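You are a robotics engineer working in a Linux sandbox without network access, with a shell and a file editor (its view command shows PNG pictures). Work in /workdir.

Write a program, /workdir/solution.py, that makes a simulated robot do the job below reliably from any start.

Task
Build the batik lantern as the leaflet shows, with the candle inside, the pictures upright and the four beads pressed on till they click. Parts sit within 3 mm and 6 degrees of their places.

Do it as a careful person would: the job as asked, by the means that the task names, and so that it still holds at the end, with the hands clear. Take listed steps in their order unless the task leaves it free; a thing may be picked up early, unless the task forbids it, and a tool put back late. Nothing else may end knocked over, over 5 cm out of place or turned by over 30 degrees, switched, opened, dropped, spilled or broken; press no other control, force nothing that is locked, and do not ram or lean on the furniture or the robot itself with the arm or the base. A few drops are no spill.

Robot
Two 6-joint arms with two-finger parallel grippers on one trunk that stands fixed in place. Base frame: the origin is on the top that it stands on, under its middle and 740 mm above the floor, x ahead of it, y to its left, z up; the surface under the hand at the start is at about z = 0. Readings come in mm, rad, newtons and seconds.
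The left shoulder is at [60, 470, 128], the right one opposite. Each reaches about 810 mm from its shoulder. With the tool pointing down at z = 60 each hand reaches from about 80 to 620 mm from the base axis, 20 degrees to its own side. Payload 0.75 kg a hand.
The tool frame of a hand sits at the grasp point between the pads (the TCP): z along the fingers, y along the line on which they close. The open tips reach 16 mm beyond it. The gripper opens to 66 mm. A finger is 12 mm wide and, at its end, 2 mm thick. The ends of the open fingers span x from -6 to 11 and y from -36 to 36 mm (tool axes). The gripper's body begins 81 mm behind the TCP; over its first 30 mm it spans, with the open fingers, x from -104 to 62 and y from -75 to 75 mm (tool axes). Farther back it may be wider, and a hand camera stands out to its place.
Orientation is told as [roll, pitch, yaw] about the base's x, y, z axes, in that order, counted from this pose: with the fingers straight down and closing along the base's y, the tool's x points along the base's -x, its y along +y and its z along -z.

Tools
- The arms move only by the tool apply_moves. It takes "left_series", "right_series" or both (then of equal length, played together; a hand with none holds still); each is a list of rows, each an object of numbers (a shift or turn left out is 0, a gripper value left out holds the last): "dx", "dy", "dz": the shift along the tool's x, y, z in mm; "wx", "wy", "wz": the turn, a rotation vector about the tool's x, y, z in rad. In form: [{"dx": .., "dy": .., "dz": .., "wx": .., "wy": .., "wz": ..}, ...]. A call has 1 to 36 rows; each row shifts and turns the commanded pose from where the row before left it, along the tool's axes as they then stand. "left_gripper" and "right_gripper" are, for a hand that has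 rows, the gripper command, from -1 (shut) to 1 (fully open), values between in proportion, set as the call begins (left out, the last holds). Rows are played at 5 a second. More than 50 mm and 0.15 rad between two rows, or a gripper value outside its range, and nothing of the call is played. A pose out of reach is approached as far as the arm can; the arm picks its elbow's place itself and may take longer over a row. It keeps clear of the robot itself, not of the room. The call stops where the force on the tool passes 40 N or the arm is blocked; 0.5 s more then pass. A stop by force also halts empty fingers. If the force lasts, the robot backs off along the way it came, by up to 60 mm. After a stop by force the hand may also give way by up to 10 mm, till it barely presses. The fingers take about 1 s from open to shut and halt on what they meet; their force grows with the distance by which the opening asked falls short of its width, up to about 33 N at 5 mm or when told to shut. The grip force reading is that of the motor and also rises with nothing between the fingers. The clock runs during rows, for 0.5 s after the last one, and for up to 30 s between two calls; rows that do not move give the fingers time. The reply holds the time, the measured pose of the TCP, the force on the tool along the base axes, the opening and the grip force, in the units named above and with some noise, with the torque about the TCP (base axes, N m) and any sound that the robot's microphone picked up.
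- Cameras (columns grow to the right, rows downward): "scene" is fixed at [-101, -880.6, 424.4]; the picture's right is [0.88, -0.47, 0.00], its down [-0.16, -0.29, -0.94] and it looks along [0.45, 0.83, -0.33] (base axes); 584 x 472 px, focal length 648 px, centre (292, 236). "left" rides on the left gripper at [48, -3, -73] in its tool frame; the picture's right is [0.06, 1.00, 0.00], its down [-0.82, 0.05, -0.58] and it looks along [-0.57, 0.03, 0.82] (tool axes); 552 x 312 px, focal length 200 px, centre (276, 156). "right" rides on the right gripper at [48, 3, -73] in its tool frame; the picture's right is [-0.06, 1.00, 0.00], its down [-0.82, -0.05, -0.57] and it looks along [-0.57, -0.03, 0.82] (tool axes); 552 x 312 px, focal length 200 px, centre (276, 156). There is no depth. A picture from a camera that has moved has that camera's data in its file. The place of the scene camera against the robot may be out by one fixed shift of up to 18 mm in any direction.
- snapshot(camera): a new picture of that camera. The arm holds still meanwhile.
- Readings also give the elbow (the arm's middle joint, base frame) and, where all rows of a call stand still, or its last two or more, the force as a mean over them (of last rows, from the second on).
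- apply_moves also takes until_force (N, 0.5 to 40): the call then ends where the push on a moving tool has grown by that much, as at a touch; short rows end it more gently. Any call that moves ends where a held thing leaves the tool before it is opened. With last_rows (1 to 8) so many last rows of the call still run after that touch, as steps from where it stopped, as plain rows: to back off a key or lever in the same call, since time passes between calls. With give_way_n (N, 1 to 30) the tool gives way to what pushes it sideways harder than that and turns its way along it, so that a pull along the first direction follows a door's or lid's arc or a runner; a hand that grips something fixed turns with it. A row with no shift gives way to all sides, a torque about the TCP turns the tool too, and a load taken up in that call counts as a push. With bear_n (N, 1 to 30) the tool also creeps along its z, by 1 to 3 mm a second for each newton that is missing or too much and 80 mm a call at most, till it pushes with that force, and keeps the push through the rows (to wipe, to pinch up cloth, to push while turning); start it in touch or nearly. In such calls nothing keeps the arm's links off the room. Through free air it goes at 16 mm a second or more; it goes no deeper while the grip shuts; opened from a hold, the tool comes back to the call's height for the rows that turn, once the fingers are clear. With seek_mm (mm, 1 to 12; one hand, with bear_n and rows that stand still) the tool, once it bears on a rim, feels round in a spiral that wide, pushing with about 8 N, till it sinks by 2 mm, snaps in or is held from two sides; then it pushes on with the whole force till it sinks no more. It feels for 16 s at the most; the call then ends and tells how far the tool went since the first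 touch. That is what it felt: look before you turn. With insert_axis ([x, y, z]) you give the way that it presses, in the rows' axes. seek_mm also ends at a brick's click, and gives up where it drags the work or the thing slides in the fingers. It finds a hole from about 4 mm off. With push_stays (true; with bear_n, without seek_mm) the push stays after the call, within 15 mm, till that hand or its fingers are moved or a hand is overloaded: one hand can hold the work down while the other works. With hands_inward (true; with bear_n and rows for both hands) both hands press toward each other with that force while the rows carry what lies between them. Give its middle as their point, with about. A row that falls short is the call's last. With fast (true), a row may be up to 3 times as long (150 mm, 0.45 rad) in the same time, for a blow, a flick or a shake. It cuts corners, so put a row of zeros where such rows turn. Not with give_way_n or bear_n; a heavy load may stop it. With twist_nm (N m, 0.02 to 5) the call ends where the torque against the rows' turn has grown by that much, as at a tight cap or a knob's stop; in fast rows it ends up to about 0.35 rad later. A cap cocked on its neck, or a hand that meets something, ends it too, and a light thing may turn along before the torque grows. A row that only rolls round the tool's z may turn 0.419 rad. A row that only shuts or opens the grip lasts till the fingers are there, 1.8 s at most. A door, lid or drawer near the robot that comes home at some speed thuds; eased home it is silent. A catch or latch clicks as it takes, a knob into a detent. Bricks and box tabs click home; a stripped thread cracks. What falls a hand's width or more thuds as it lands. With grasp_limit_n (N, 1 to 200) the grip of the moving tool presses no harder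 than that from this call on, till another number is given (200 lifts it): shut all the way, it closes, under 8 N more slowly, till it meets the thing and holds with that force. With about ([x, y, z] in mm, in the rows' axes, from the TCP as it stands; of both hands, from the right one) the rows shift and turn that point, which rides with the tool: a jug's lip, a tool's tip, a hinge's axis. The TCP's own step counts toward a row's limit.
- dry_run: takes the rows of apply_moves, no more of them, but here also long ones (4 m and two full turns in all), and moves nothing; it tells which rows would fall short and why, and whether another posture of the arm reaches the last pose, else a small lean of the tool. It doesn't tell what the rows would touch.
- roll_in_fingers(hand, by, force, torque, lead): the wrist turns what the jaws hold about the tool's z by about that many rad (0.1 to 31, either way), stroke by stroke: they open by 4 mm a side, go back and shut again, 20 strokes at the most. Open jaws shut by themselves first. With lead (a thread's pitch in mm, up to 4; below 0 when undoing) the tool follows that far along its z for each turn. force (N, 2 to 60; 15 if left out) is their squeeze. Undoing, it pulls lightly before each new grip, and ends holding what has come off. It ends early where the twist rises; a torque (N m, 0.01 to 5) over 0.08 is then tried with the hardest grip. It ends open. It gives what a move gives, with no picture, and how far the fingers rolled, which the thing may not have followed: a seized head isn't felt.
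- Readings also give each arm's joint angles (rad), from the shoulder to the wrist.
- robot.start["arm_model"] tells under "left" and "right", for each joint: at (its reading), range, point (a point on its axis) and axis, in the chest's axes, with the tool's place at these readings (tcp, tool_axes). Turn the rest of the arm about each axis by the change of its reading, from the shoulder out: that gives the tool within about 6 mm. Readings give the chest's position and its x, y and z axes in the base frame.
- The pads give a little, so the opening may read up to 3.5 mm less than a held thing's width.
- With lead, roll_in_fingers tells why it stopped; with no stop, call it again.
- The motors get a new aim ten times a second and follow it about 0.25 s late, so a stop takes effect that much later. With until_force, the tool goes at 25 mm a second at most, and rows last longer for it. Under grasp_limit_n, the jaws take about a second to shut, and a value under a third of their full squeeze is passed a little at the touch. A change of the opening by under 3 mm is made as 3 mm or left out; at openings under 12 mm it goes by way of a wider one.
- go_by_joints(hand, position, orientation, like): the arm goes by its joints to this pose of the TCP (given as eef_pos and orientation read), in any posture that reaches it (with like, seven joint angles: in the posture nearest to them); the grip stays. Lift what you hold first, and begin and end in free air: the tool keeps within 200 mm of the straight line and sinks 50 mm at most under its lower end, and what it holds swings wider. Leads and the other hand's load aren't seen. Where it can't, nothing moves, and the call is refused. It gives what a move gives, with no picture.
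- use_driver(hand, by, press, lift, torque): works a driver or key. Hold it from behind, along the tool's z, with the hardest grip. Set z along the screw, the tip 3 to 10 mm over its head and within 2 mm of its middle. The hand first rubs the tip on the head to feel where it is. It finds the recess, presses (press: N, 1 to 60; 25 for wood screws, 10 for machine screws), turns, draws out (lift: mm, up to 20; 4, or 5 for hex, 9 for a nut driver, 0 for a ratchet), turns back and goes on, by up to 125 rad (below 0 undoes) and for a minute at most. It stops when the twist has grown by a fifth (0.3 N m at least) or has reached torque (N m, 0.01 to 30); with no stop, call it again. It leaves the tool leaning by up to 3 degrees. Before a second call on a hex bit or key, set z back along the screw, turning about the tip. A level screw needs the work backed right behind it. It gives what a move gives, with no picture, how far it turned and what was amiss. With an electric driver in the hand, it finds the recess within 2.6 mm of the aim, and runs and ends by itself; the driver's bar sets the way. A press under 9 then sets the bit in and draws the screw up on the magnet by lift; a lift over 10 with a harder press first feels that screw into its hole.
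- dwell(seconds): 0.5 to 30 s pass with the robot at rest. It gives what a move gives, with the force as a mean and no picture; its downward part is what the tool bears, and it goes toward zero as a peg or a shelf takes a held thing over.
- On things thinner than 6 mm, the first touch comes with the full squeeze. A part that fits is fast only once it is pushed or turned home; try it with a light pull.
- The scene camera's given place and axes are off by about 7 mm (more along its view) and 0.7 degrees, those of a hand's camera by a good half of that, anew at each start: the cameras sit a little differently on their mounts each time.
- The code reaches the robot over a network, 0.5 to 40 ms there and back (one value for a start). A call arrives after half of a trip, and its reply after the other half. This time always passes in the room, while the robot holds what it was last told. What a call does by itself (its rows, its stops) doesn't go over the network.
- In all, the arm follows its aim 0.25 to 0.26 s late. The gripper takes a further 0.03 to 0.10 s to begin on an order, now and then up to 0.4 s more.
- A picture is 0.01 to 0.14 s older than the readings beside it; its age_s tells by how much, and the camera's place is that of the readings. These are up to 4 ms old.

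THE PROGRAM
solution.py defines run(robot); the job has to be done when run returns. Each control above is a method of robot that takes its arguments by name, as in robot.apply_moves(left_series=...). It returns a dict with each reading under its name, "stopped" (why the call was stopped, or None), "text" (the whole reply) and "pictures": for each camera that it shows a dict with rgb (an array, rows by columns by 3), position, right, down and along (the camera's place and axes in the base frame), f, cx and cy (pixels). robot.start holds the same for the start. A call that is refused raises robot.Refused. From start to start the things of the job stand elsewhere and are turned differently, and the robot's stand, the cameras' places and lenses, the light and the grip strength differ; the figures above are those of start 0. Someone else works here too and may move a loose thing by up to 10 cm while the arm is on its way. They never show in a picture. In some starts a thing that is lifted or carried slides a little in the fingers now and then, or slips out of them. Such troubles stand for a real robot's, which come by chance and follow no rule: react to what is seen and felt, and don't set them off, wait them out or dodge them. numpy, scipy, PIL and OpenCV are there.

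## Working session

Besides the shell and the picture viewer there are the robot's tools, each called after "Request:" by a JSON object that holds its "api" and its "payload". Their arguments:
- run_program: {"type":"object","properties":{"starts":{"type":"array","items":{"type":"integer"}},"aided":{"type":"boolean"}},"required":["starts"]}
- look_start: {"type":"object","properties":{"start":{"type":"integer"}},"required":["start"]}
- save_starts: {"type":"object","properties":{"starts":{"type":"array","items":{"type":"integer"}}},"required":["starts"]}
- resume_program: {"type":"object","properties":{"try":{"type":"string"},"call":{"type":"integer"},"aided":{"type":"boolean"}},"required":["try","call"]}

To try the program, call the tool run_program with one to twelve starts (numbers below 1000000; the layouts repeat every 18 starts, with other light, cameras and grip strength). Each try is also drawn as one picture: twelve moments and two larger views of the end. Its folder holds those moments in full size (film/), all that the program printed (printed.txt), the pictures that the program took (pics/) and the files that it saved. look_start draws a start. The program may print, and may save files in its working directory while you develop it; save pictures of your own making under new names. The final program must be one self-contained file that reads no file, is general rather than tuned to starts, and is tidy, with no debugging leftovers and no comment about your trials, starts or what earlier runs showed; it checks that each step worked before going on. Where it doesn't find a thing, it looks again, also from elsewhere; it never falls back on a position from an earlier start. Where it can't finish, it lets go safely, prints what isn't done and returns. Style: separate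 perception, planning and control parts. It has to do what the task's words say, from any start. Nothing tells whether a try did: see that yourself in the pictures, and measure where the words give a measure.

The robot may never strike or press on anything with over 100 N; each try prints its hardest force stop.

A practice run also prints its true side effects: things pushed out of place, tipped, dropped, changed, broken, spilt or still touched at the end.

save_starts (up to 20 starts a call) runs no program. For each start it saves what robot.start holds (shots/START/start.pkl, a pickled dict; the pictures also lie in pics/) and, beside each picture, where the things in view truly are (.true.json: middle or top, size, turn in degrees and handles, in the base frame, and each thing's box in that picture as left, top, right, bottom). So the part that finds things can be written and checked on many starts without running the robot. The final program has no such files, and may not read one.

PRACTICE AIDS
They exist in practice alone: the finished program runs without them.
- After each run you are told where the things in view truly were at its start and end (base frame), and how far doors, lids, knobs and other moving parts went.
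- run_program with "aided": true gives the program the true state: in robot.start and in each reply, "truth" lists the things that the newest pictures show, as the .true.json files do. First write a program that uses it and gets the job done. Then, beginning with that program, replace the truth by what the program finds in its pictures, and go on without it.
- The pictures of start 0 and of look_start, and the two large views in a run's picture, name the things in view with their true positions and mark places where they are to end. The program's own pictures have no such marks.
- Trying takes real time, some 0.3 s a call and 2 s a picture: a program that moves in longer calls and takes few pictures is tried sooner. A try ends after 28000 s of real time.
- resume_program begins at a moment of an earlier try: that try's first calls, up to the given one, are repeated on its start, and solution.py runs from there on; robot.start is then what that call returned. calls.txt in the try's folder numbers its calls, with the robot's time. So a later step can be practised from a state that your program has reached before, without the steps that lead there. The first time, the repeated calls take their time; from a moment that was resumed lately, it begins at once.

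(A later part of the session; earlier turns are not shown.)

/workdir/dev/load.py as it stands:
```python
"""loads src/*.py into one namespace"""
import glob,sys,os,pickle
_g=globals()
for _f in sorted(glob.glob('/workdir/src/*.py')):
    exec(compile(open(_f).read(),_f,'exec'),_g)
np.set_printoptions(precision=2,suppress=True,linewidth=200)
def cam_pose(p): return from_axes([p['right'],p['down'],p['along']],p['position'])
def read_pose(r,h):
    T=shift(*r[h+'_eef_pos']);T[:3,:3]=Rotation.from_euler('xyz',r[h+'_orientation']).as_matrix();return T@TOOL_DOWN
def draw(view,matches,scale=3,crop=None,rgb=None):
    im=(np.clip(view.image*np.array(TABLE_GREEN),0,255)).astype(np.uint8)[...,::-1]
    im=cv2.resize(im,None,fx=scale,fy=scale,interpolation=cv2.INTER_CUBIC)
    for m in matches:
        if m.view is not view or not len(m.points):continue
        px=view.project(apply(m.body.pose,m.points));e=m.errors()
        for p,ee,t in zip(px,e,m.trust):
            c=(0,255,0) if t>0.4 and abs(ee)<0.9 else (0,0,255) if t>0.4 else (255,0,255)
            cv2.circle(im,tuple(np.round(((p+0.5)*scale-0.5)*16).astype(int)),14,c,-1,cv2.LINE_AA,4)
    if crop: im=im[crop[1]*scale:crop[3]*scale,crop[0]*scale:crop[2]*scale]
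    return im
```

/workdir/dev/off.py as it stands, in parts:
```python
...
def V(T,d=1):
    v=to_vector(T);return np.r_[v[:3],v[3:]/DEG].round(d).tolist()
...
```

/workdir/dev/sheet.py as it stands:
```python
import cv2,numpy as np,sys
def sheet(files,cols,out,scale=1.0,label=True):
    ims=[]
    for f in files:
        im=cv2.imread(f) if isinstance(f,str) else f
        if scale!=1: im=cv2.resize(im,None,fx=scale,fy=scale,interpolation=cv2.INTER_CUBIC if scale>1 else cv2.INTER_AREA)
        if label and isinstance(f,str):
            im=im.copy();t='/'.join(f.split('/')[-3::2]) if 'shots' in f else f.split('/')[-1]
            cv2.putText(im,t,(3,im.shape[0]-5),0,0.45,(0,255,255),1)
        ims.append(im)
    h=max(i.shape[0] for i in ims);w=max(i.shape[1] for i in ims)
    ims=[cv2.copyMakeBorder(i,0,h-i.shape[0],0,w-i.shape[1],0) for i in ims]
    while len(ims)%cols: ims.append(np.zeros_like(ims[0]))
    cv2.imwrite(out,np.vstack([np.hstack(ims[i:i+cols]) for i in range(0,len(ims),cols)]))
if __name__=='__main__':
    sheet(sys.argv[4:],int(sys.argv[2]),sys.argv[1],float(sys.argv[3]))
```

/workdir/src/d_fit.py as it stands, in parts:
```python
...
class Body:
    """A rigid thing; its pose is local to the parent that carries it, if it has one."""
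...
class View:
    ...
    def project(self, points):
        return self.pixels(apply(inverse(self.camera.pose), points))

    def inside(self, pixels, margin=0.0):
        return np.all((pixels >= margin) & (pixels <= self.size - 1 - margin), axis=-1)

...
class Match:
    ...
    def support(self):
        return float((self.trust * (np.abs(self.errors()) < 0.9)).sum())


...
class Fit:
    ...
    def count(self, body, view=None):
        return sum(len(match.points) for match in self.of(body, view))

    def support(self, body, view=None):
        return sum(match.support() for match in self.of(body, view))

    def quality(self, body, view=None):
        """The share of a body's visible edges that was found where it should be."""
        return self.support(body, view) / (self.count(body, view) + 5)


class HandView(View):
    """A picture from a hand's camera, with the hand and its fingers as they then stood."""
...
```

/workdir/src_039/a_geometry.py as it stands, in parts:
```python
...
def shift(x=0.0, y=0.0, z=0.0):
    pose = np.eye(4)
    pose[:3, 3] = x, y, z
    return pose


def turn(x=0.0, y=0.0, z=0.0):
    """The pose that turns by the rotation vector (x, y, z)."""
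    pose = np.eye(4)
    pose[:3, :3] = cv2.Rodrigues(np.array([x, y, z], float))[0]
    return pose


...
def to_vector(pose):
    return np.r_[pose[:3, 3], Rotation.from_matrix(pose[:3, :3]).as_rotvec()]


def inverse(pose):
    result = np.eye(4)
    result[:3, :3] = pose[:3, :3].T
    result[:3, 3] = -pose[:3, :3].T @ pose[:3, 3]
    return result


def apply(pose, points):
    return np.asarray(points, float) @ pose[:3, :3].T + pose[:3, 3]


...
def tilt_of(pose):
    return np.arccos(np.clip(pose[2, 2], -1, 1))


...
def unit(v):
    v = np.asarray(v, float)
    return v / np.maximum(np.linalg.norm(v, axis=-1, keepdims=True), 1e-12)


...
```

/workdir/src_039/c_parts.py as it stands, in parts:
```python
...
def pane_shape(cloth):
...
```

View /workdir/v/a.png

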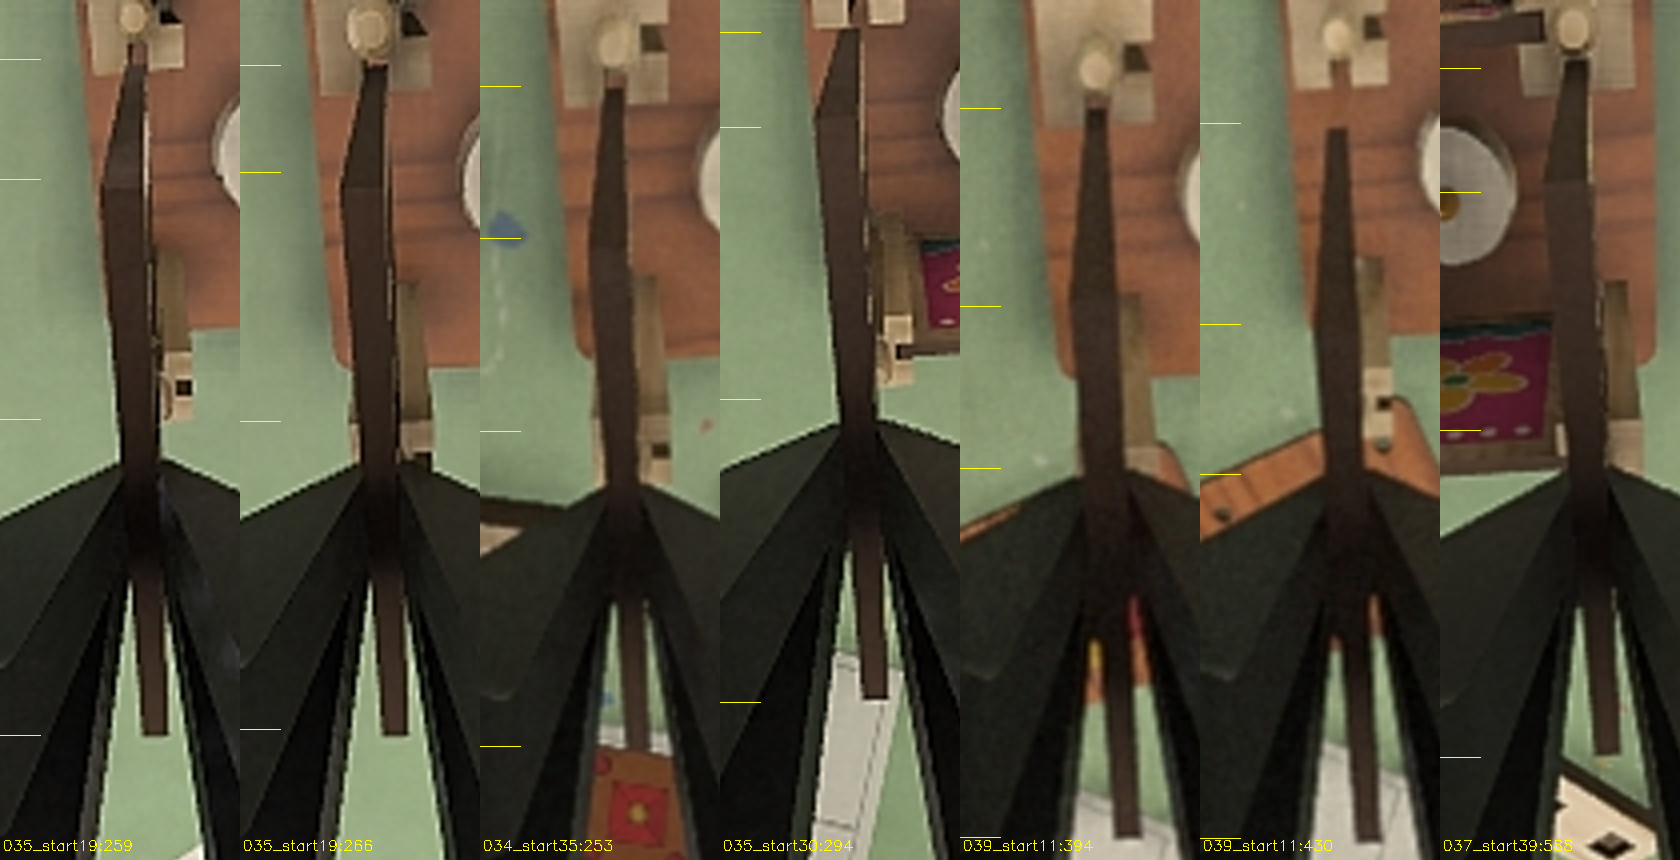

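```bash
cd /workdir/dev && export OMP_NUM_THREADS=1 OPENBLAS_NUM_THREADS=1; cp ../src_039/*.py ../src/; cat > t53.py <<'E'
from off import *
S=pickle.load(open('panes.pkl','rb'))
ENDS=pane_shape(ANY);ENDS.rows=[r for r in ENDS.rows if r[0]==r[3] and r[2]==r[5]]
P=dict(x=0.5,z=6,p=2.0,pen=1.5,reach=(16,10,6,4,2.5,2))
def seat_pane(a,v,regrip):
    ends=Body('ends',ENDS,a.held.local,a.seat);before=a.seat.local
    lee=np.array([8,0,4,0,.3*DEG,0]) if regrip else np.array([P['x'],0,P['z'],0,P['p']*DEG,0])
    def go(slide):
        a.seat.local=before@slide
        f=Fit([v],[ends],{a.seat:lee},[],P['reach'])
        g=Fit([v],[a.held],{a.seat:np.array([0,.5,0,DEG,0,1.5*DEG])},[],(3,2))
        return f.support(ends),g.quality(a.held),a.seat.local,f.count(ends)
    best=go(np.eye(4));first=best;sc=best[0]+10*best[1]
    if best[0]<2.5 or best[1]<0.6:
        for s in [turn(y=k*DEG) for k in(8,-8,16,-16,24,-24)]+[shift(z=z) for z in(-10,10)]:
            r=go(s)
            if r[0]+10*r[1]-P['pen']>sc:best,sc=r,r[0]+10*r[1]-P['pen']
    a.seat.local=best[2];return first,best
def run(label,show=False):
    E=[];J=[];Q=[];last=None
    for seq in S:
        seat=seq[0]['seat'];regrip=seq[0]['run'][:3]=='039' and np.allclose(seat,shift(*PAD))
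        for d in seq:
            class A:pass
            a=A();hand=Body('hand',local=d['hand']);a.seat=Body('seat',local=seat,parent=hand);a.held=Body(d['kind'],SHAPES[d['kind']],d['local'],a.seat)
            v=HandView(d['pic'],None,None,hand,d['mount'],d['opening'])
            first,best=seat_pane(a,v,regrip);regrip=False;Q.append((first[0],first[1]))
            J.append(to_vector(inverse(seat)@a.seat.local));seat=a.seat.local
            if d['off'] is None:continue
            Pp=a.held.pose;e=(apply(Pp,(0,0,52))-d['truth']['centre']-d['off']*(1,1,0))@Pp[:3,:3]
            E.append((*e,tilt_of(Pp)/DEG-d['truth']['tilt']))
            if show and (abs(e[0])>2.5 or abs(e[2])>2.5 or abs(E[-1][3])>2):print('   ',d['run'],d['n'],np.round(E[-1],1),V(seat),d['truth']['tilt'],'%.1f %.2f %d -> %.1f %.2f'%(first[0],first[1],first[3],best[0],best[1]))
    E=np.array(E);J=np.abs(J)*(1,1,1,57,57,57)
    print(label,'mean',E.mean(0),'rms',np.sqrt((E**2).mean(0)),'>2.5:',(abs(E)>2.5).sum(0),'of',len(E),'jitter',np.median(J,0),np.percentile(J,90,0),np.percentile(Q,[2,10,50],0).T,flush=True)
if __name__=='__main__':
  for w in sys.argv[1:]:
    P.update(eval('dict(%s)'%w.strip('!')));run(w,'!' in w)
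E
python t53.py '!'
```

```text
    034_start10 362 [-2.7 -0.6  1.4 -0.9] [3.7, 0.0, 11.2, 0.1, 1.3, 0.1] 1 3.0 0.77 7 -> 3.0 0.77
    034_start10 364 [-2.6  0.3  1.1 -0.7] [3.7, 0.0, 11.3, 0.1, 1.2, 0.1] 1 3.2 0.80 7 -> 3.2 0.80
    034_start11 438 [-2.6  0.4  1.   0.7] [4.5, 0.0, 11.4, 0.0, 0.3, 0.2] 0 5.6 0.78 10 -> 5.6 0.78
    034_start11 441 [-3.5  0.5  1.8  0.5] [4.8, 0.0, 10.9, 0.1, 0.7, 0.2] 1 5.7 0.79 10 -> 5.7 0.79
    034_start14 326 [ 3.6  0.9 -1.6  0.8] [2.8, 1.7, 14.6, 0.1, -2.7, -0.6] 1 3.4 0.54 7 -> 6.0 0.63
    034_start14 334 [ 3.5  0.6 -2.2  2.7] [2.8, 1.9, 14.5, 0.1, -2.5, -0.7] 0 7.9 0.78 10 -> 7.9 0.78
    034_start17 283 [-0.   0.2  7.   0.6] [3.6, 0.5, 6.5, 0.3, -0.7, 0.1] 1 6.1 0.84 11 -> 6.1 0.84
    034_start17 288 [ 0.2 -0.5  4.7  0.4] [3.6, 0.3, 9.3, 0.2, -0.6, 0.1] 0 7.7 0.84 11 -> 7.7 0.84
    034_start17 404 [-2.8  2.2  2.3 -2.1] [4.5, 0.4, 9.3, -1.0, -1.8, 0.3] 5 6.3 0.74 9 -> 6.3 0.74
    034_start17 410 [-3.2  2.   2.1 -0.8] [4.5, 0.4, 9.3, -1.3, -1.8, 0.2] 2 5.9 0.74 9 -> 5.9 0.74
    034_start17 413 [-3.7  1.7  1.8 -1.3] [4.5, 0.4, 9.3, -1.3, -1.9, 0.3] 2 5.2 0.75 8 -> 5.2 0.75
    034_start17 415 [-3.   1.6  1.3  0.7] [4.5, 0.5, 9.2, -1.6, -1.8, 0.3] 1 5.7 0.76 9 -> 5.7 0.76
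    034_start17 419 [-3.2  2.8  2.1 -0.5] [4.6, 0.6, 8.8, -2.3, -2.1, 0.4] 2 5.8 0.74 9 -> 5.8 0.74
    034_start17 427 [-3.4  2.8  2.  -0.1] [4.6, 0.5, 8.8, -2.2, -2.3, 0.4] 2 6.2 0.69 9 -> 6.2 0.69
    034_start17 429 [-4.5  2.   2.2 -0.8] [4.6, 0.5, 8.9, -1.7, -2.4, 0.3] 2 5.5 0.75 9 -> 5.5 0.75
    034_start17 431 [-4.4  3.3  1.7 -0.6] [4.7, 0.5, 9.0, -2.4, -2.5, 0.5] 2 5.6 0.66 9 -> 5.6 0.66
    034_start17 433 [-4.6  3.4  2.2 -0.6] [4.7, 0.5, 9.0, -2.5, -2.4, 0.5] 2 5.3 0.69 9 -> 5.3 0.69
    034_start17 435 [-4.2  3.5  1.8  1. ] [4.7, 0.6, 9.1, -2.5, -2.8, 0.5] 1 4.0 0.69 8 -> 4.0 0.69
    034_start17 439 [-5.   2.8  3.4 -1.7] [5.3, 0.6, 7.9, -2.5, -4.4, 0.6] 4 5.8 0.65 9 -> 5.8 0.65
    034_start17 444 [-4.2  2.2  2.5 -0.2] [5.6, 0.7, 8.1, -2.6, -5.3, 0.4] 2 7.0 0.66 9 -> 7.0 0.66
    034_start17 447 [-4.5  2.4  2.1 -0. ] [5.9, 0.6, 8.2, -2.3, -6.1, 0.2] 2 8.0 0.56 9 -> 8.0 0.56
    034_start17 449 [-4.5  1.8  2.7  1.2] [6.0, 0.6, 8.2, -2.4, -6.2, 0.3] 1 7.0 0.65 9 -> 7.0 0.65
    034_start17 456 [-4.2  1.9  2.2  0.2] [5.5, 0.6, 7.8, -2.4, -4.9, 0.4] 2 6.0 0.64 9 -> 6.0 0.64
    034_start17 458 [-4.8  2.8  2.2  0. ] [5.7, 0.6, 8.0, -2.4, -5.4, 0.3] 2 8.0 0.64 9 -> 8.0 0.64
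    034_start17 460 [-4.3  2.4  3.1  0.3] [5.9, 0.6, 8.0, -2.5, -5.8, 0.3] 2 8.0 0.63 9 -> 8.0 0.63
    034_start17 464 [-8.1  3.3  4.3 -3.4] [5.5, 0.8, 5.6, -2.4, -3.9, 0.6] 6 8.1 0.75 9 -> 8.1 0.75
    034_start17 468 [-8.4  3.1  5.   2.1] [5.5, 0.8, 5.6, -2.5, -3.9, 0.7] 3 7.4 0.58 9 -> 7.4 0.58
    034_start17 522 [-6.4  1.5  2.6  3.9] [5.4, 0.6, 6.2, -2.4, -3.5, 0.8] 1 5.6 0.73 9 -> 5.6 0.73
    034_start17 526 [-4.8  1.7  3.6  2.8] [5.4, 0.7, 6.2, -2.6, -3.5, 0.7] 2 6.2 0.76 9 -> 6.2 0.76
    034_start17 528 [-4.9  1.8  3.7  2.8] [5.4, 0.6, 6.2, -2.5, -3.5, 0.7] 2 6.0 0.68 9 -> 6.0 0.68
    034_start17 530 [-6.   2.4  4.4  2.8] [5.4, 0.7, 6.2, -2.6, -3.5, 0.8] 2 6.6 0.75 9 -> 6.6 0.75
    034_start17 535 [-6.4  1.9  3.1  3. ] [5.4, 0.7, 6.2, -2.5, -3.5, 0.7] 2 6.4 0.66 9 -> 6.4 0.66
    034_start17 538 [-6.1  2.   3.9  1.9] [5.4, 0.6, 6.1, -2.5, -3.6, 0.8] 3 5.5 0.63 9 -> 5.5 0.63
    034_start17 542 [-6.5  2.2  4.3  3.3] [5.4, 0.7, 6.1, -2.5, -3.6, 0.8] 2 6.1 0.66 9 -> 6.1 0.66
    034_start17 548 [-5.7  1.5  4.3  3.3] [5.4, 0.7, 6.1, -2.4, -3.6, 0.8] 2 6.1 0.67 9 -> 6.1 0.67
    034_start17 550 [-5.4  2.2  4.   3.4] [5.4, 0.7, 6.1, -2.6, -3.6, 0.8] 2 6.2 0.75 9 -> 6.2 0.75
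    034_start17 553 [-3.4  1.7  3.1  4.4] [5.4, 0.6, 6.8, -2.4, -3.5, 0.6] 0 3.9 0.63 9 -> 3.9 0.63
    034_start17 557 [-4.1  1.2  2.3  3.2] [5.5, 0.6, 6.8, -2.4, -3.9, 0.5] 1 3.7 0.63 9 -> 3.7 0.63
    034_start17 559 [-4.6  2.4  3.1  2.2] [5.6, 0.6, 6.9, -2.4, -4.3, 0.5] 2 3.5 0.65 9 -> 3.5 0.65
    034_start17 562 [-3.9  1.7  2.4  1.9] [5.4, 0.6, 6.7, -2.5, -3.7, 0.6] 2 4.0 0.65 9 -> 4.0 0.65
    034_start17 567 [-3.9  1.9  3.5  2.3] [5.5, 0.6, 6.8, -2.5, -3.9, 0.6] 2 4.2 0.65 9 -> 4.2 0.65
    034_start17 571 [-3.2  1.2  2.2  2.5] [5.5, 0.6, 7.0, -2.5, -4.0, 0.5] 1 4.5 0.63 9 -> 4.5 0.63
    034_start17 575 [-3.2  1.7  2.8  2.3] [5.5, 0.6, 7.0, -2.5, -4.0, 0.4] 2 4.7 0.72 9 -> 4.7 0.72
    034_start17 578 [-3.3  1.8  1.6  2.4] [5.4, 0.6, 7.4, -2.5, -3.6, 0.4] 1 3.0 0.64 9 -> 3.0 0.64
    034_start17 582 [-2.8  2.1  1.8  2.1] [5.5, 0.6, 7.5, -2.5, -4.2, 0.3] 2 4.4 0.72 9 -> 4.4 0.72
    034_start17 585 [-3.2  1.2  2.3  1.4] [5.6, 0.6, 6.7, -2.5, -4.3, 0.4] 2 3.5 0.66 9 -> 3.5 0.66
    034_start17 589 [-3.2  1.9  2.6  2.4] [5.6, 0.6, 6.6, -2.5, -4.3, 0.4] 2 4.3 0.76 9 -> 4.3 0.76
    034_start17 591 [-3.7  1.9  2.9  2.2] [5.7, 0.6, 6.7, -2.5, -4.5, 0.5] 2 4.3 0.72 9 -> 4.3 0.72
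    034_start17 594 [-2.3  1.2  1.8  2.4] [5.7, 0.6, 7.2, -2.5, -4.7, 0.3] 1 4.0 0.61 9 -> 4.0 0.61
    034_start17 598 [-2.   2.2  2.2  2.3] [5.9, 0.6, 7.3, -2.4, -5.2, 0.2] 2 5.6 0.65 9 -> 5.6 0.65
    034_start17 600 [-2.5  1.7  1.4  2.4] [5.9, 0.6, 7.3, -2.4, -5.2, 0.2] 2 4.3 0.64 9 -> 4.3 0.64
    034_start17 607 [-2.1  1.2  1.6  2.4] [6.0, 0.6, 7.3, -2.4, -5.5, 0.1] 2 4.6 0.63 9 -> 4.6 0.63
    034_start17 611 [-2.3  1.6  1.6  2.4] [6.1, 0.5, 7.3, -2.3, -5.7, 0.1] 2 4.5 0.63 9 -> 4.5 0.63
    034_start17 613 [-2.6  2.   1.6  2.1] [6.0, 0.6, 7.2, -2.2, -5.3, 0.1] 2 4.4 0.64 9 -> 4.4 0.64
    034_start17 615 [-1.9  1.9  1.2  2.4] [5.9, 0.6, 7.2, -2.1, -5.3, 0.2] 2 4.0 0.73 9 -> 4.0 0.73
    034_start17 617 [-1.6  1.9  1.5  2.3] [6.0, 0.6, 7.2, -2.1, -5.4, 0.2] 2 5.1 0.72 9 -> 5.1 0.72
    034_start17 619 [-2.2  1.4  1.5  2.3] [6.0, 0.5, 7.2, -2.1, -5.5, 0.1] 2 4.3 0.73 9 -> 4.3 0.73
    034_start17 622 [-2.6  1.3  1.4  1.9] [6.0, 0.5, 7.3, -2.0, -5.5, 0.0] 2 4.0 0.70 9 -> 4.0 0.70
    034_start17 635 [-2.8  1.1  1.4  1.9] [5.9, 0.5, 7.0, -1.8, -5.1, 0.2] 2 4.4 0.75 9 -> 4.4 0.75
    034_start17 646 [-2.5  1.2  1.2  2.1] [6.0, 0.4, 7.0, -1.7, -5.3, 0.0] 2 4.0 0.71 9 -> 4.0 0.71
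    034_start17 651 [-2.1  1.3  1.3  2.1] [6.0, 0.4, 7.1, -1.7, -5.5, 0.1] 2 5.0 0.79 9 -> 5.0 0.79
    034_start17 677 [-2.8  0.8  1.4  1.3] [6.0, 0.4, 6.5, -1.6, -5.1, 0.0] 2 4.0 0.80 9 -> 4.0 0.80
    034_start17 689 [-2.6  0.5  1.6  1. ] [6.0, 0.4, 6.6, -1.4, -5.3, 0.0] 3 5.2 0.78 9 -> 5.2 0.78
    034_start17 729 [-2.5  0.6  1.5  1. ] [5.7, 0.4, 6.3, -1.2, -4.1, 0.1] 3 3.7 0.79 9 -> 3.7 0.79
    034_start17 737 [-2.7  0.5  1.8  1.1] [5.8, 0.4, 6.3, -1.2, -4.5, 0.1] 3 4.2 0.80 9 -> 4.2 0.80
    034_start17 764 [-2.7  0.2  2.   1.4] [5.8, 0.3, 6.2, -1.2, -4.5, 0.0] 3 4.4 0.78 9 -> 4.4 0.78
    034_start17 769 [-2.8  0.2  1.3  1.4] [5.7, 0.4, 6.0, -1.2, -4.1, 0.1] 3 3.7 0.80 9 -> 3.7 0.80
    034_start17 776 [-2.8  0.9  1.8  1.4] [5.7, 0.4, 6.0, -1.2, -4.1, 0.1] 3 3.7 0.80 9 -> 3.7 0.80
    034_start3 326 [-3.   0.5  1.3  1.3] [4.9, 0.2, 9.0, -0.3, 1.5, 0.3] 0 10.5 0.81 11 -> 10.5 0.81
    034_start3 328 [-2.8  0.8  1.6  1.7] [5.0, 0.3, 8.7, -0.5, 1.7, 0.3] 0 10.6 0.80 11 -> 10.6 0.80
    034_start3 416 [-2.6  0.5  0.7  0.8] [4.0, 0.1, 12.0, -0.2, 1.2, 0.3] 0 8.7 0.84 10 -> 8.7 0.84
    034_start32 481 [-11.6   0.    6.5  11.2] [2.3, 0.1, 5.0, 0.2, 12.9, 0.2] 1 2.4 0.78 7 -> 5.7 0.65
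    034_start32 484 [-11.1   0.2   6.4  10.7] [2.3, 0.1, 5.1, 0.4, 12.5, 0.2] 1 5.0 0.62 9 -> 5.0 0.62
    034_start32 488 [-13.1  -0.6   7.   10.8] [2.2, 0.1, 4.9, 0.4, 12.8, 0.2] 1 4.9 0.63 9 -> 4.9 0.63
    034_start32 490 [-12.8  -0.4   6.8  11.2] [2.2, 0.1, 4.7, 0.4, 13.2, 0.2] 1 5.7 0.65 9 -> 5.7 0.65
    034_start32 493 [-12.5  -0.7   6.3  10.3] [2.3, 0.1, 5.1, 0.6, 12.5, 0.3] 1 5.1 0.62 9 -> 5.1 0.62
    034_start32 495 [-11.5  -0.2   5.4  10.4] [2.3, 0.1, 5.1, 0.2, 12.6, 0.2] 1 4.8 0.65 9 -> 4.8 0.65
    034_start32 497 [-12.5  -1.    6.7  11.1] [2.2, 0.1, 4.8, 0.3, 13.1, 0.2] 1 5.9 0.62 9 -> 5.9 0.62
    035_start24 255 [-2.8  1.8  1.4  1.8] [4.6, 0.2, 8.8, -0.7, 1.8, 0.4] 0 5.5 0.65 10 -> 5.5 0.65
    035_start26 392 [-2.6  0.6  2.9 -1.1] [4.8, 0.2, 15.7, -1.0, -3.2, 0.3] 4 5.8 0.90 8 -> 5.8 0.90
    035_start26 412 [ 3.  -0.1 -2.1  1.9] [4.7, -0.2, 18.7, -0.5, -3.6, -0.2] 1 3.7 0.76 8 -> 3.7 0.76
    035_start27 451 [ 1.2  0.5 -3.   2.7] [4.2, -0.1, -5.8, 0.0, -1.9, -0.3] 0 3.6 0.63 10 -> 3.6 0.63
    037_start39 581 [ 0.2 -0.8  3.1 -0.7] [4.5, -0.3, 9.8, 0.3, -0.2, -0.2] 1 5.4 0.76 11 -> 5.4 0.76
    037_start39 588 [-2.1  0.2  9.4  0.3] [5.5, -0.1, 9.5, 0.4, -0.6, -0.1] 0 7.0 0.71 11 -> 7.0 0.71
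    037_start39 590 [-1.1 -0.3 11.2 -0.6] [5.6, -0.0, 7.9, 0.5, -1.2, -0.2] 1 4.5 0.67 9 -> 4.5 0.67
    037_start39 592 [-0.8 -0.4 12.  -0.4] [5.7, 0.1, 6.7, 0.6, -1.5, -0.3] 1 5.7 0.63 9 -> 5.7 0.63
    037_start39 595 [-1.3 -0.8 10.1  0.3] [5.7, -0.0, 9.3, 0.4, -0.6, -0.2] 0 6.2 0.69 11 -> 6.2 0.69
    037_start39 599 [-1.1 -1.2  6.3 -0.4] [5.5, -0.1, 12.1, 0.3, -0.1, -0.1] 1 5.1 0.74 10 -> 5.1 0.74
    037_start39 605 [-1.3 -0.6  5.7 -0.3] [5.3, -0.2, 12.1, 0.4, -0.5, -0.1] 1 4.2 0.73 10 -> 4.2 0.73
    037_start39 609 [-2.6 -0.7  8.9  0.7] [5.8, -0.1, 10.0, 0.4, 0.5, -0.1] 0 4.6 0.68 11 -> 4.6 0.68
    039_start11 382 [-2.5 -0.1  2.9 -0. ] [3.7, 0.1, 9.1, -0.1, 0.1, 0.1] 1 6.1 0.66 11 -> 6.1 0.66
    039_start11 386 [-3.3 -0.6  2.9  1.1] [3.7, 0.1, 8.5, -0.2, 1.4, 0.2] 0 6.8 0.73 11 -> 6.8 0.73
    039_start11 388 [-5.1  0.   2.9  2.2] [3.8, 0.2, 8.0, -0.3, 2.4, 0.2] 0 6.0 0.67 11 -> 6.0 0.67
    039_start11 392 [-4.8 -0.1  3.7  2.9] [3.4, 0.0, 7.9, 0.1, 3.1, 0.2] 0 6.1 0.69 11 -> 6.1 0.69
    039_start11 394 [-3.3  0.2  2.7  0.4] [2.9, 0.0, 9.4, -0.1, 0.6, 0.1] 0 6.6 0.77 11 -> 6.6 0.77
    039_start11 406 [-2.6 -0.3  1.5  0.5] [2.3, -0.0, 10.3, 0.0, -0.3, 0.1] 0 5.6 0.77 10 -> 5.6 0.77
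    039_start11 409 [-6.4  0.   4.1 -6.6] [2.4, -0.0, 6.5, 0.3, 1.1, 0.2] 7 5.8 0.65 11 -> 5.8 0.65
    039_start11 430 [-6.3  0.8  5.3 -0.4] [4.1, 0.2, 8.2, -0.2, -0.2, 0.1] 1 5.1 0.64 11 -> 5.1 0.64
    039_start11 436 [-16.6   1.8   7.8 -15.4] [4.6, 0.2, 0.7, -0.4, -4.8, 0.1] 20 7.3 0.53 9 -> 7.3 0.53
    039_start11 438 [-16.5   1.1   7.7 -15.3] [4.6, 0.1, 0.7, -0.1, -5.2, 0.0] 20 7.3 0.55 9 -> 7.3 0.55
    039_start11 452 [-20.4   1.1  -5.3  -0.1] [7.2, -0.1, 16.4, -0.3, 0.3, 0.1] 1 5.4 0.49 10 -> 5.4 0.49
    039_start11 460 [-26.7   0.5  -0.8  -9.1] [7.3, 0.0, 6.8, -0.3, 0.6, 0.1] 10 3.8 0.31 10 -> 4.3 0.42
    039_start11 462 [-29.2  -0.3  15.8  -6.3] [7.4, -0.2, -9.7, 0.6, 1.2, -0.1] 9 3.9 0.52 11 -> 8.4 0.34
    039_start11 522 [-1.   0.9  8.6 -0.4] [4.3, 0.6, 3.3, -0.1, 0.2, -0.2] 1 3.6 0.52 10 -> 3.5 0.75
    039_start11 543 [-12.2  -0.4   4.8 -15.4] [0.4, -0.3, 5.4, 1.2, -0.6, 0.4] 19 4.6 0.63 11 -> 4.6 0.63
    039_start11 545 [4.7 0.4 1.1 7.4] [-0.9, -0.4, 8.1, 1.3, -24.2, -0.0] 20 4.9 0.54 11 -> 5.7 0.69
    039_start11 559 [-5.5  0.1  3.7  0.2] [3.0, 0.1, 9.2, -0.0, -0.1, 0.2] 1 5.9 0.62 11 -> 5.9 0.62
    039_start11 568 [-5.6  1.8  4.7 -0.4] [3.3, 0.1, 8.7, -0.1, 0.6, 0.1] 2 5.8 0.68 11 -> 5.8 0.68
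    039_start11 570 [ 8.6  1.1  9.3 24.2] [6.1, 0.1, 4.3, -0.2, -24.1, -0.0] 2 5.1 0.57 11 -> 7.3 0.58
    039_start11 578 [ 8.6  0.6 11.5 24.7] [7.5, 0.2, 1.4, -0.2, -24.2, -0.1] 0 7.4 0.53 9 -> 7.4 0.53
    039_start11 580 [-10.3   1.    7.   -0.2] [6.7, 0.1, 5.3, 0.1, 1.5, -0.0] 1 5.0 0.51 9 -> 7.4 0.60
    039_start11 582 [-10.8   0.2   6.8   0.9] [6.6, 0.0, 5.5, 0.2, 1.5, -0.0] 0 6.6 0.59 11 -> 6.6 0.59
    039_start11 584 [-9.9  0.2  7.   0.9] [6.5, 0.1, 5.7, 0.1, 1.6, -0.0] 0 6.2 0.60 11 -> 6.2 0.60
    039_start16 282 [ 0.6  1.3 -0.5  2.5] [6.1, -0.1, 14.3, 0.1, -2.4, -0.3] 0 3.0 0.74 9 -> 3.0 0.74
    039_start16 284 [ 1.5  1.2 -0.9  3.1] [6.2, -0.1, 14.5, 0.1, -3.2, -0.3] 0 4.1 0.73 9 -> 4.1 0.73
    039_start5 250 [-3.9  1.7  3.1  0.1] [5.8, 0.5, 9.6, -1.0, 0.2, 0.0] 1 5.2 0.68 11 -> 5.2 0.68
    039_start5 254 [-2.8  1.5  2.1 -0.1] [5.8, 0.4, 9.7, -0.8, -0.5, -0.0] 1 5.2 0.70 11 -> 5.2 0.70
    039_start5 256 [-3.4  1.3  3.2  0.9] [6.2, 0.4, 9.3, -0.7, -0.4, -0.1] 0 6.1 0.68 11 -> 6.1 0.68
    039_start5 258 [-3.5  1.4  3.3  0.9] [6.3, 0.4, 9.2, -0.7, -0.5, -0.1] 0 5.6 0.65 11 -> 5.6 0.65
    039_start5 261 [-2.9  0.7  2.2  2.7] [6.5, 0.3, 9.8, -0.4, -2.4, -0.3] 0 4.4 0.66 9 -> 4.4 0.66
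! mean [-1.51  0.35  1.19  0.64] rms [3.46 0.94 2.33 2.59] >2.5: [98 10 62 33] of 521 jitter [0.08 0.02 0.15 0.05 0.18 0.03] [0.39 0.14 1.6  0.24 0.99 0.15] [[2.69 3.7  5.46]
 [0.53 0.65 0.79]]
```

```bash
cd /workdir/dev && export OMP_NUM_THREADS=1 OPENBLAS_NUM_THREADS=1; cat > t54.py <<'E'
from off import *
S=pickle.load(open('panes.pkl','rb'))
def setup(d,seat):
    class A:pass
    a=A();hand=Body('hand',local=d['hand']);a.seat=Body('seat',local=seat,parent=hand);a.held=Body(d['kind'],SHAPES[d['kind']],d['local'],a.seat)
    v=HandView(d['pic'],None,None,hand,d['mount'],d['opening']);a.look=lambda:v
    return a,v
def corners(a,v):
    s=np.sign((inverse(a.held.pose)@v.camera.pose)[0,3])
    return apply(a.held.pose,[(s*36.5,0,0),(s*36.5,0,104),(-s*36.5,0,104)])
if __name__=='__main__':
    rows=[];lab=[]
    for seq in S:
        d=seq[-1] if len(seq)<4 else seq[1]
        a,v=setup(d,seq[0]['seat']);px=v.project(corners(a,v))
        k=np.arange(-25,25.1,0.5)
        im=[]
        for c,o in((0,1),(2,1)):
            u=unit(px[c]-px[o]);g=(px[c]+k[:,None,None]*u+np.arange(-5,5.1,1)[None,:,None]*u[::-1]*(1,-1)).astype(np.float32)
            p=cv2.remap(v.image,g,None,cv2.INTER_LINEAR);p=np.clip(p*np.array(TABLE_GREEN)*1.6,0,255).astype(np.uint8)[...,::-1].copy();p[50,:2]=(0,255,255);im.append(p)
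        rows.append(np.vstack([im[0][::-1],np.zeros((4,11,3),np.uint8),im[1]]))
    n=57;rows+=[rows[0]*0]*(2*n-len(rows))
    im=np.vstack([np.hstack([np.pad(r,((0,8),(0,1),(0,0))) for r in rows[i*n:i*n+n]]) for i in(0,1)])
    cv2.imwrite('/workdir/v/a.png',cv2.resize(im,None,fx=2.6,fy=2,interpolation=cv2.INTER_LINEAR))
E
python t54.py
```

```text
(no output)
```

View /workdir/v/a.png

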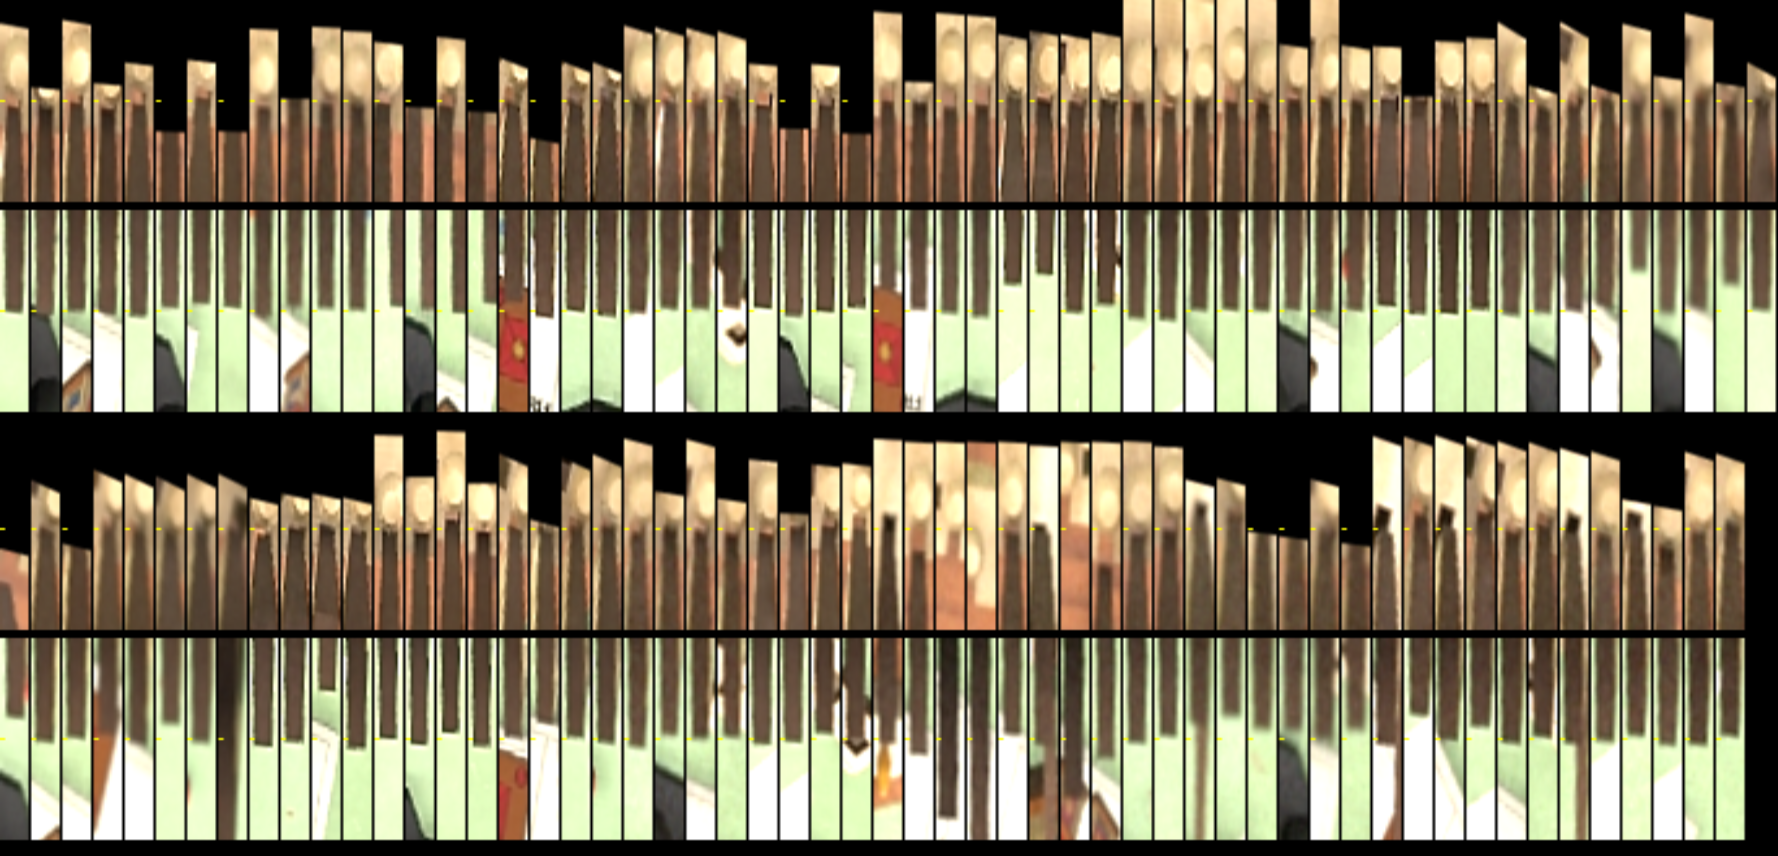

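```bash
cd /workdir/dev && export OMP_NUM_THREADS=1 OPENBLAS_NUM_THREADS=1; cat > t55.py <<'E'
from t54 import *
D={k:[] for k in('ref','near_in','far_in','far_in30','near_out','far_out')}
for seq in S:
    d=seq[-1] if len(seq)<4 else seq[1]
    if d['run']=='039_start11':continue
    a,v=setup(d,seq[0]['seat']);px=v.project(corners(a,v))
    def col(p,u,ks):
        g=(p+np.array(ks)[:,None]*u).astype(np.float32)[None]
        return np.median(cv2.remap(v.colour,g,None,cv2.INTER_LINEAR)[0],0) if v.inside(g[0]).all() else None
    u1,u2=unit(px[0]-px[1]),unit(px[2]-px[1])
    ref=col(px[1],u2,range(5,25));D['ref'].append(ref)
    for k,c in(('near_in',col(px[0],u1,range(-14,-4))),('far_in',col(px[2],u2,range(-20,-14))),('far_in30',col(px[2],u2,range(-36,-32))),('near_out',col(px[0],u1,range(4,7))),('far_out',col(px[2],u2,range(4,8)))):
        if c is not None:D[k].append(c-ref)
for k in D:print(k,len(D[k]),np.percentile(D[k],[0,3,20,50,80,97,100],0).T.round(2).tolist())
E
python t55.py
```

```text
ref 103 [[0.34, 0.37, 0.39, 0.4, 0.42, 0.45, 0.48], [-0.1, -0.02, 0.02, 0.04, 0.06, 0.07, 0.09], [-1.64, -1.58, -1.44, -1.36, -1.27, -1.22, -1.08]]
near_in 96 [[-0.12, -0.1, -0.07, -0.05, -0.02, 0.0, 0.08], [-0.13, -0.12, -0.09, -0.07, -0.02, 0.06, 0.07], [-0.13, -0.1, -0.03, 0.06, 0.17, 0.35, 0.5]]
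far_in 103 [[-0.41, -0.23, -0.04, -0.01, 0.01, 0.03, 0.05], [-0.07, -0.04, -0.02, 0.0, 0.03, 0.06, 0.13], [-0.49, -0.25, -0.11, 0.06, 0.21, 1.04, 1.25]]
far_in30 103 [[-0.41, -0.27, -0.06, -0.03, 0.0, 0.02, 0.06], [-0.07, -0.05, -0.01, 0.02, 0.07, 0.1, 0.12], [-0.84, -0.74, -0.52, -0.33, -0.19, 0.9, 1.21]]
near_out 79 [[-0.2, -0.19, -0.14, -0.12, -0.09, -0.04, 0.05], [-0.22, -0.17, -0.11, -0.06, -0.03, 0.03, 0.08], [-0.17, 0.57, 0.78, 1.04, 1.21, 1.36, 1.39]]
far_out 103 [[-0.47, -0.44, -0.41, -0.4, -0.26, 0.09, 0.83], [-0.23, -0.09, -0.06, -0.02, 0.08, 0.15, 0.27], [-0.21, 0.12, 1.23, 1.37, 1.44, 1.63, 1.66]]
```

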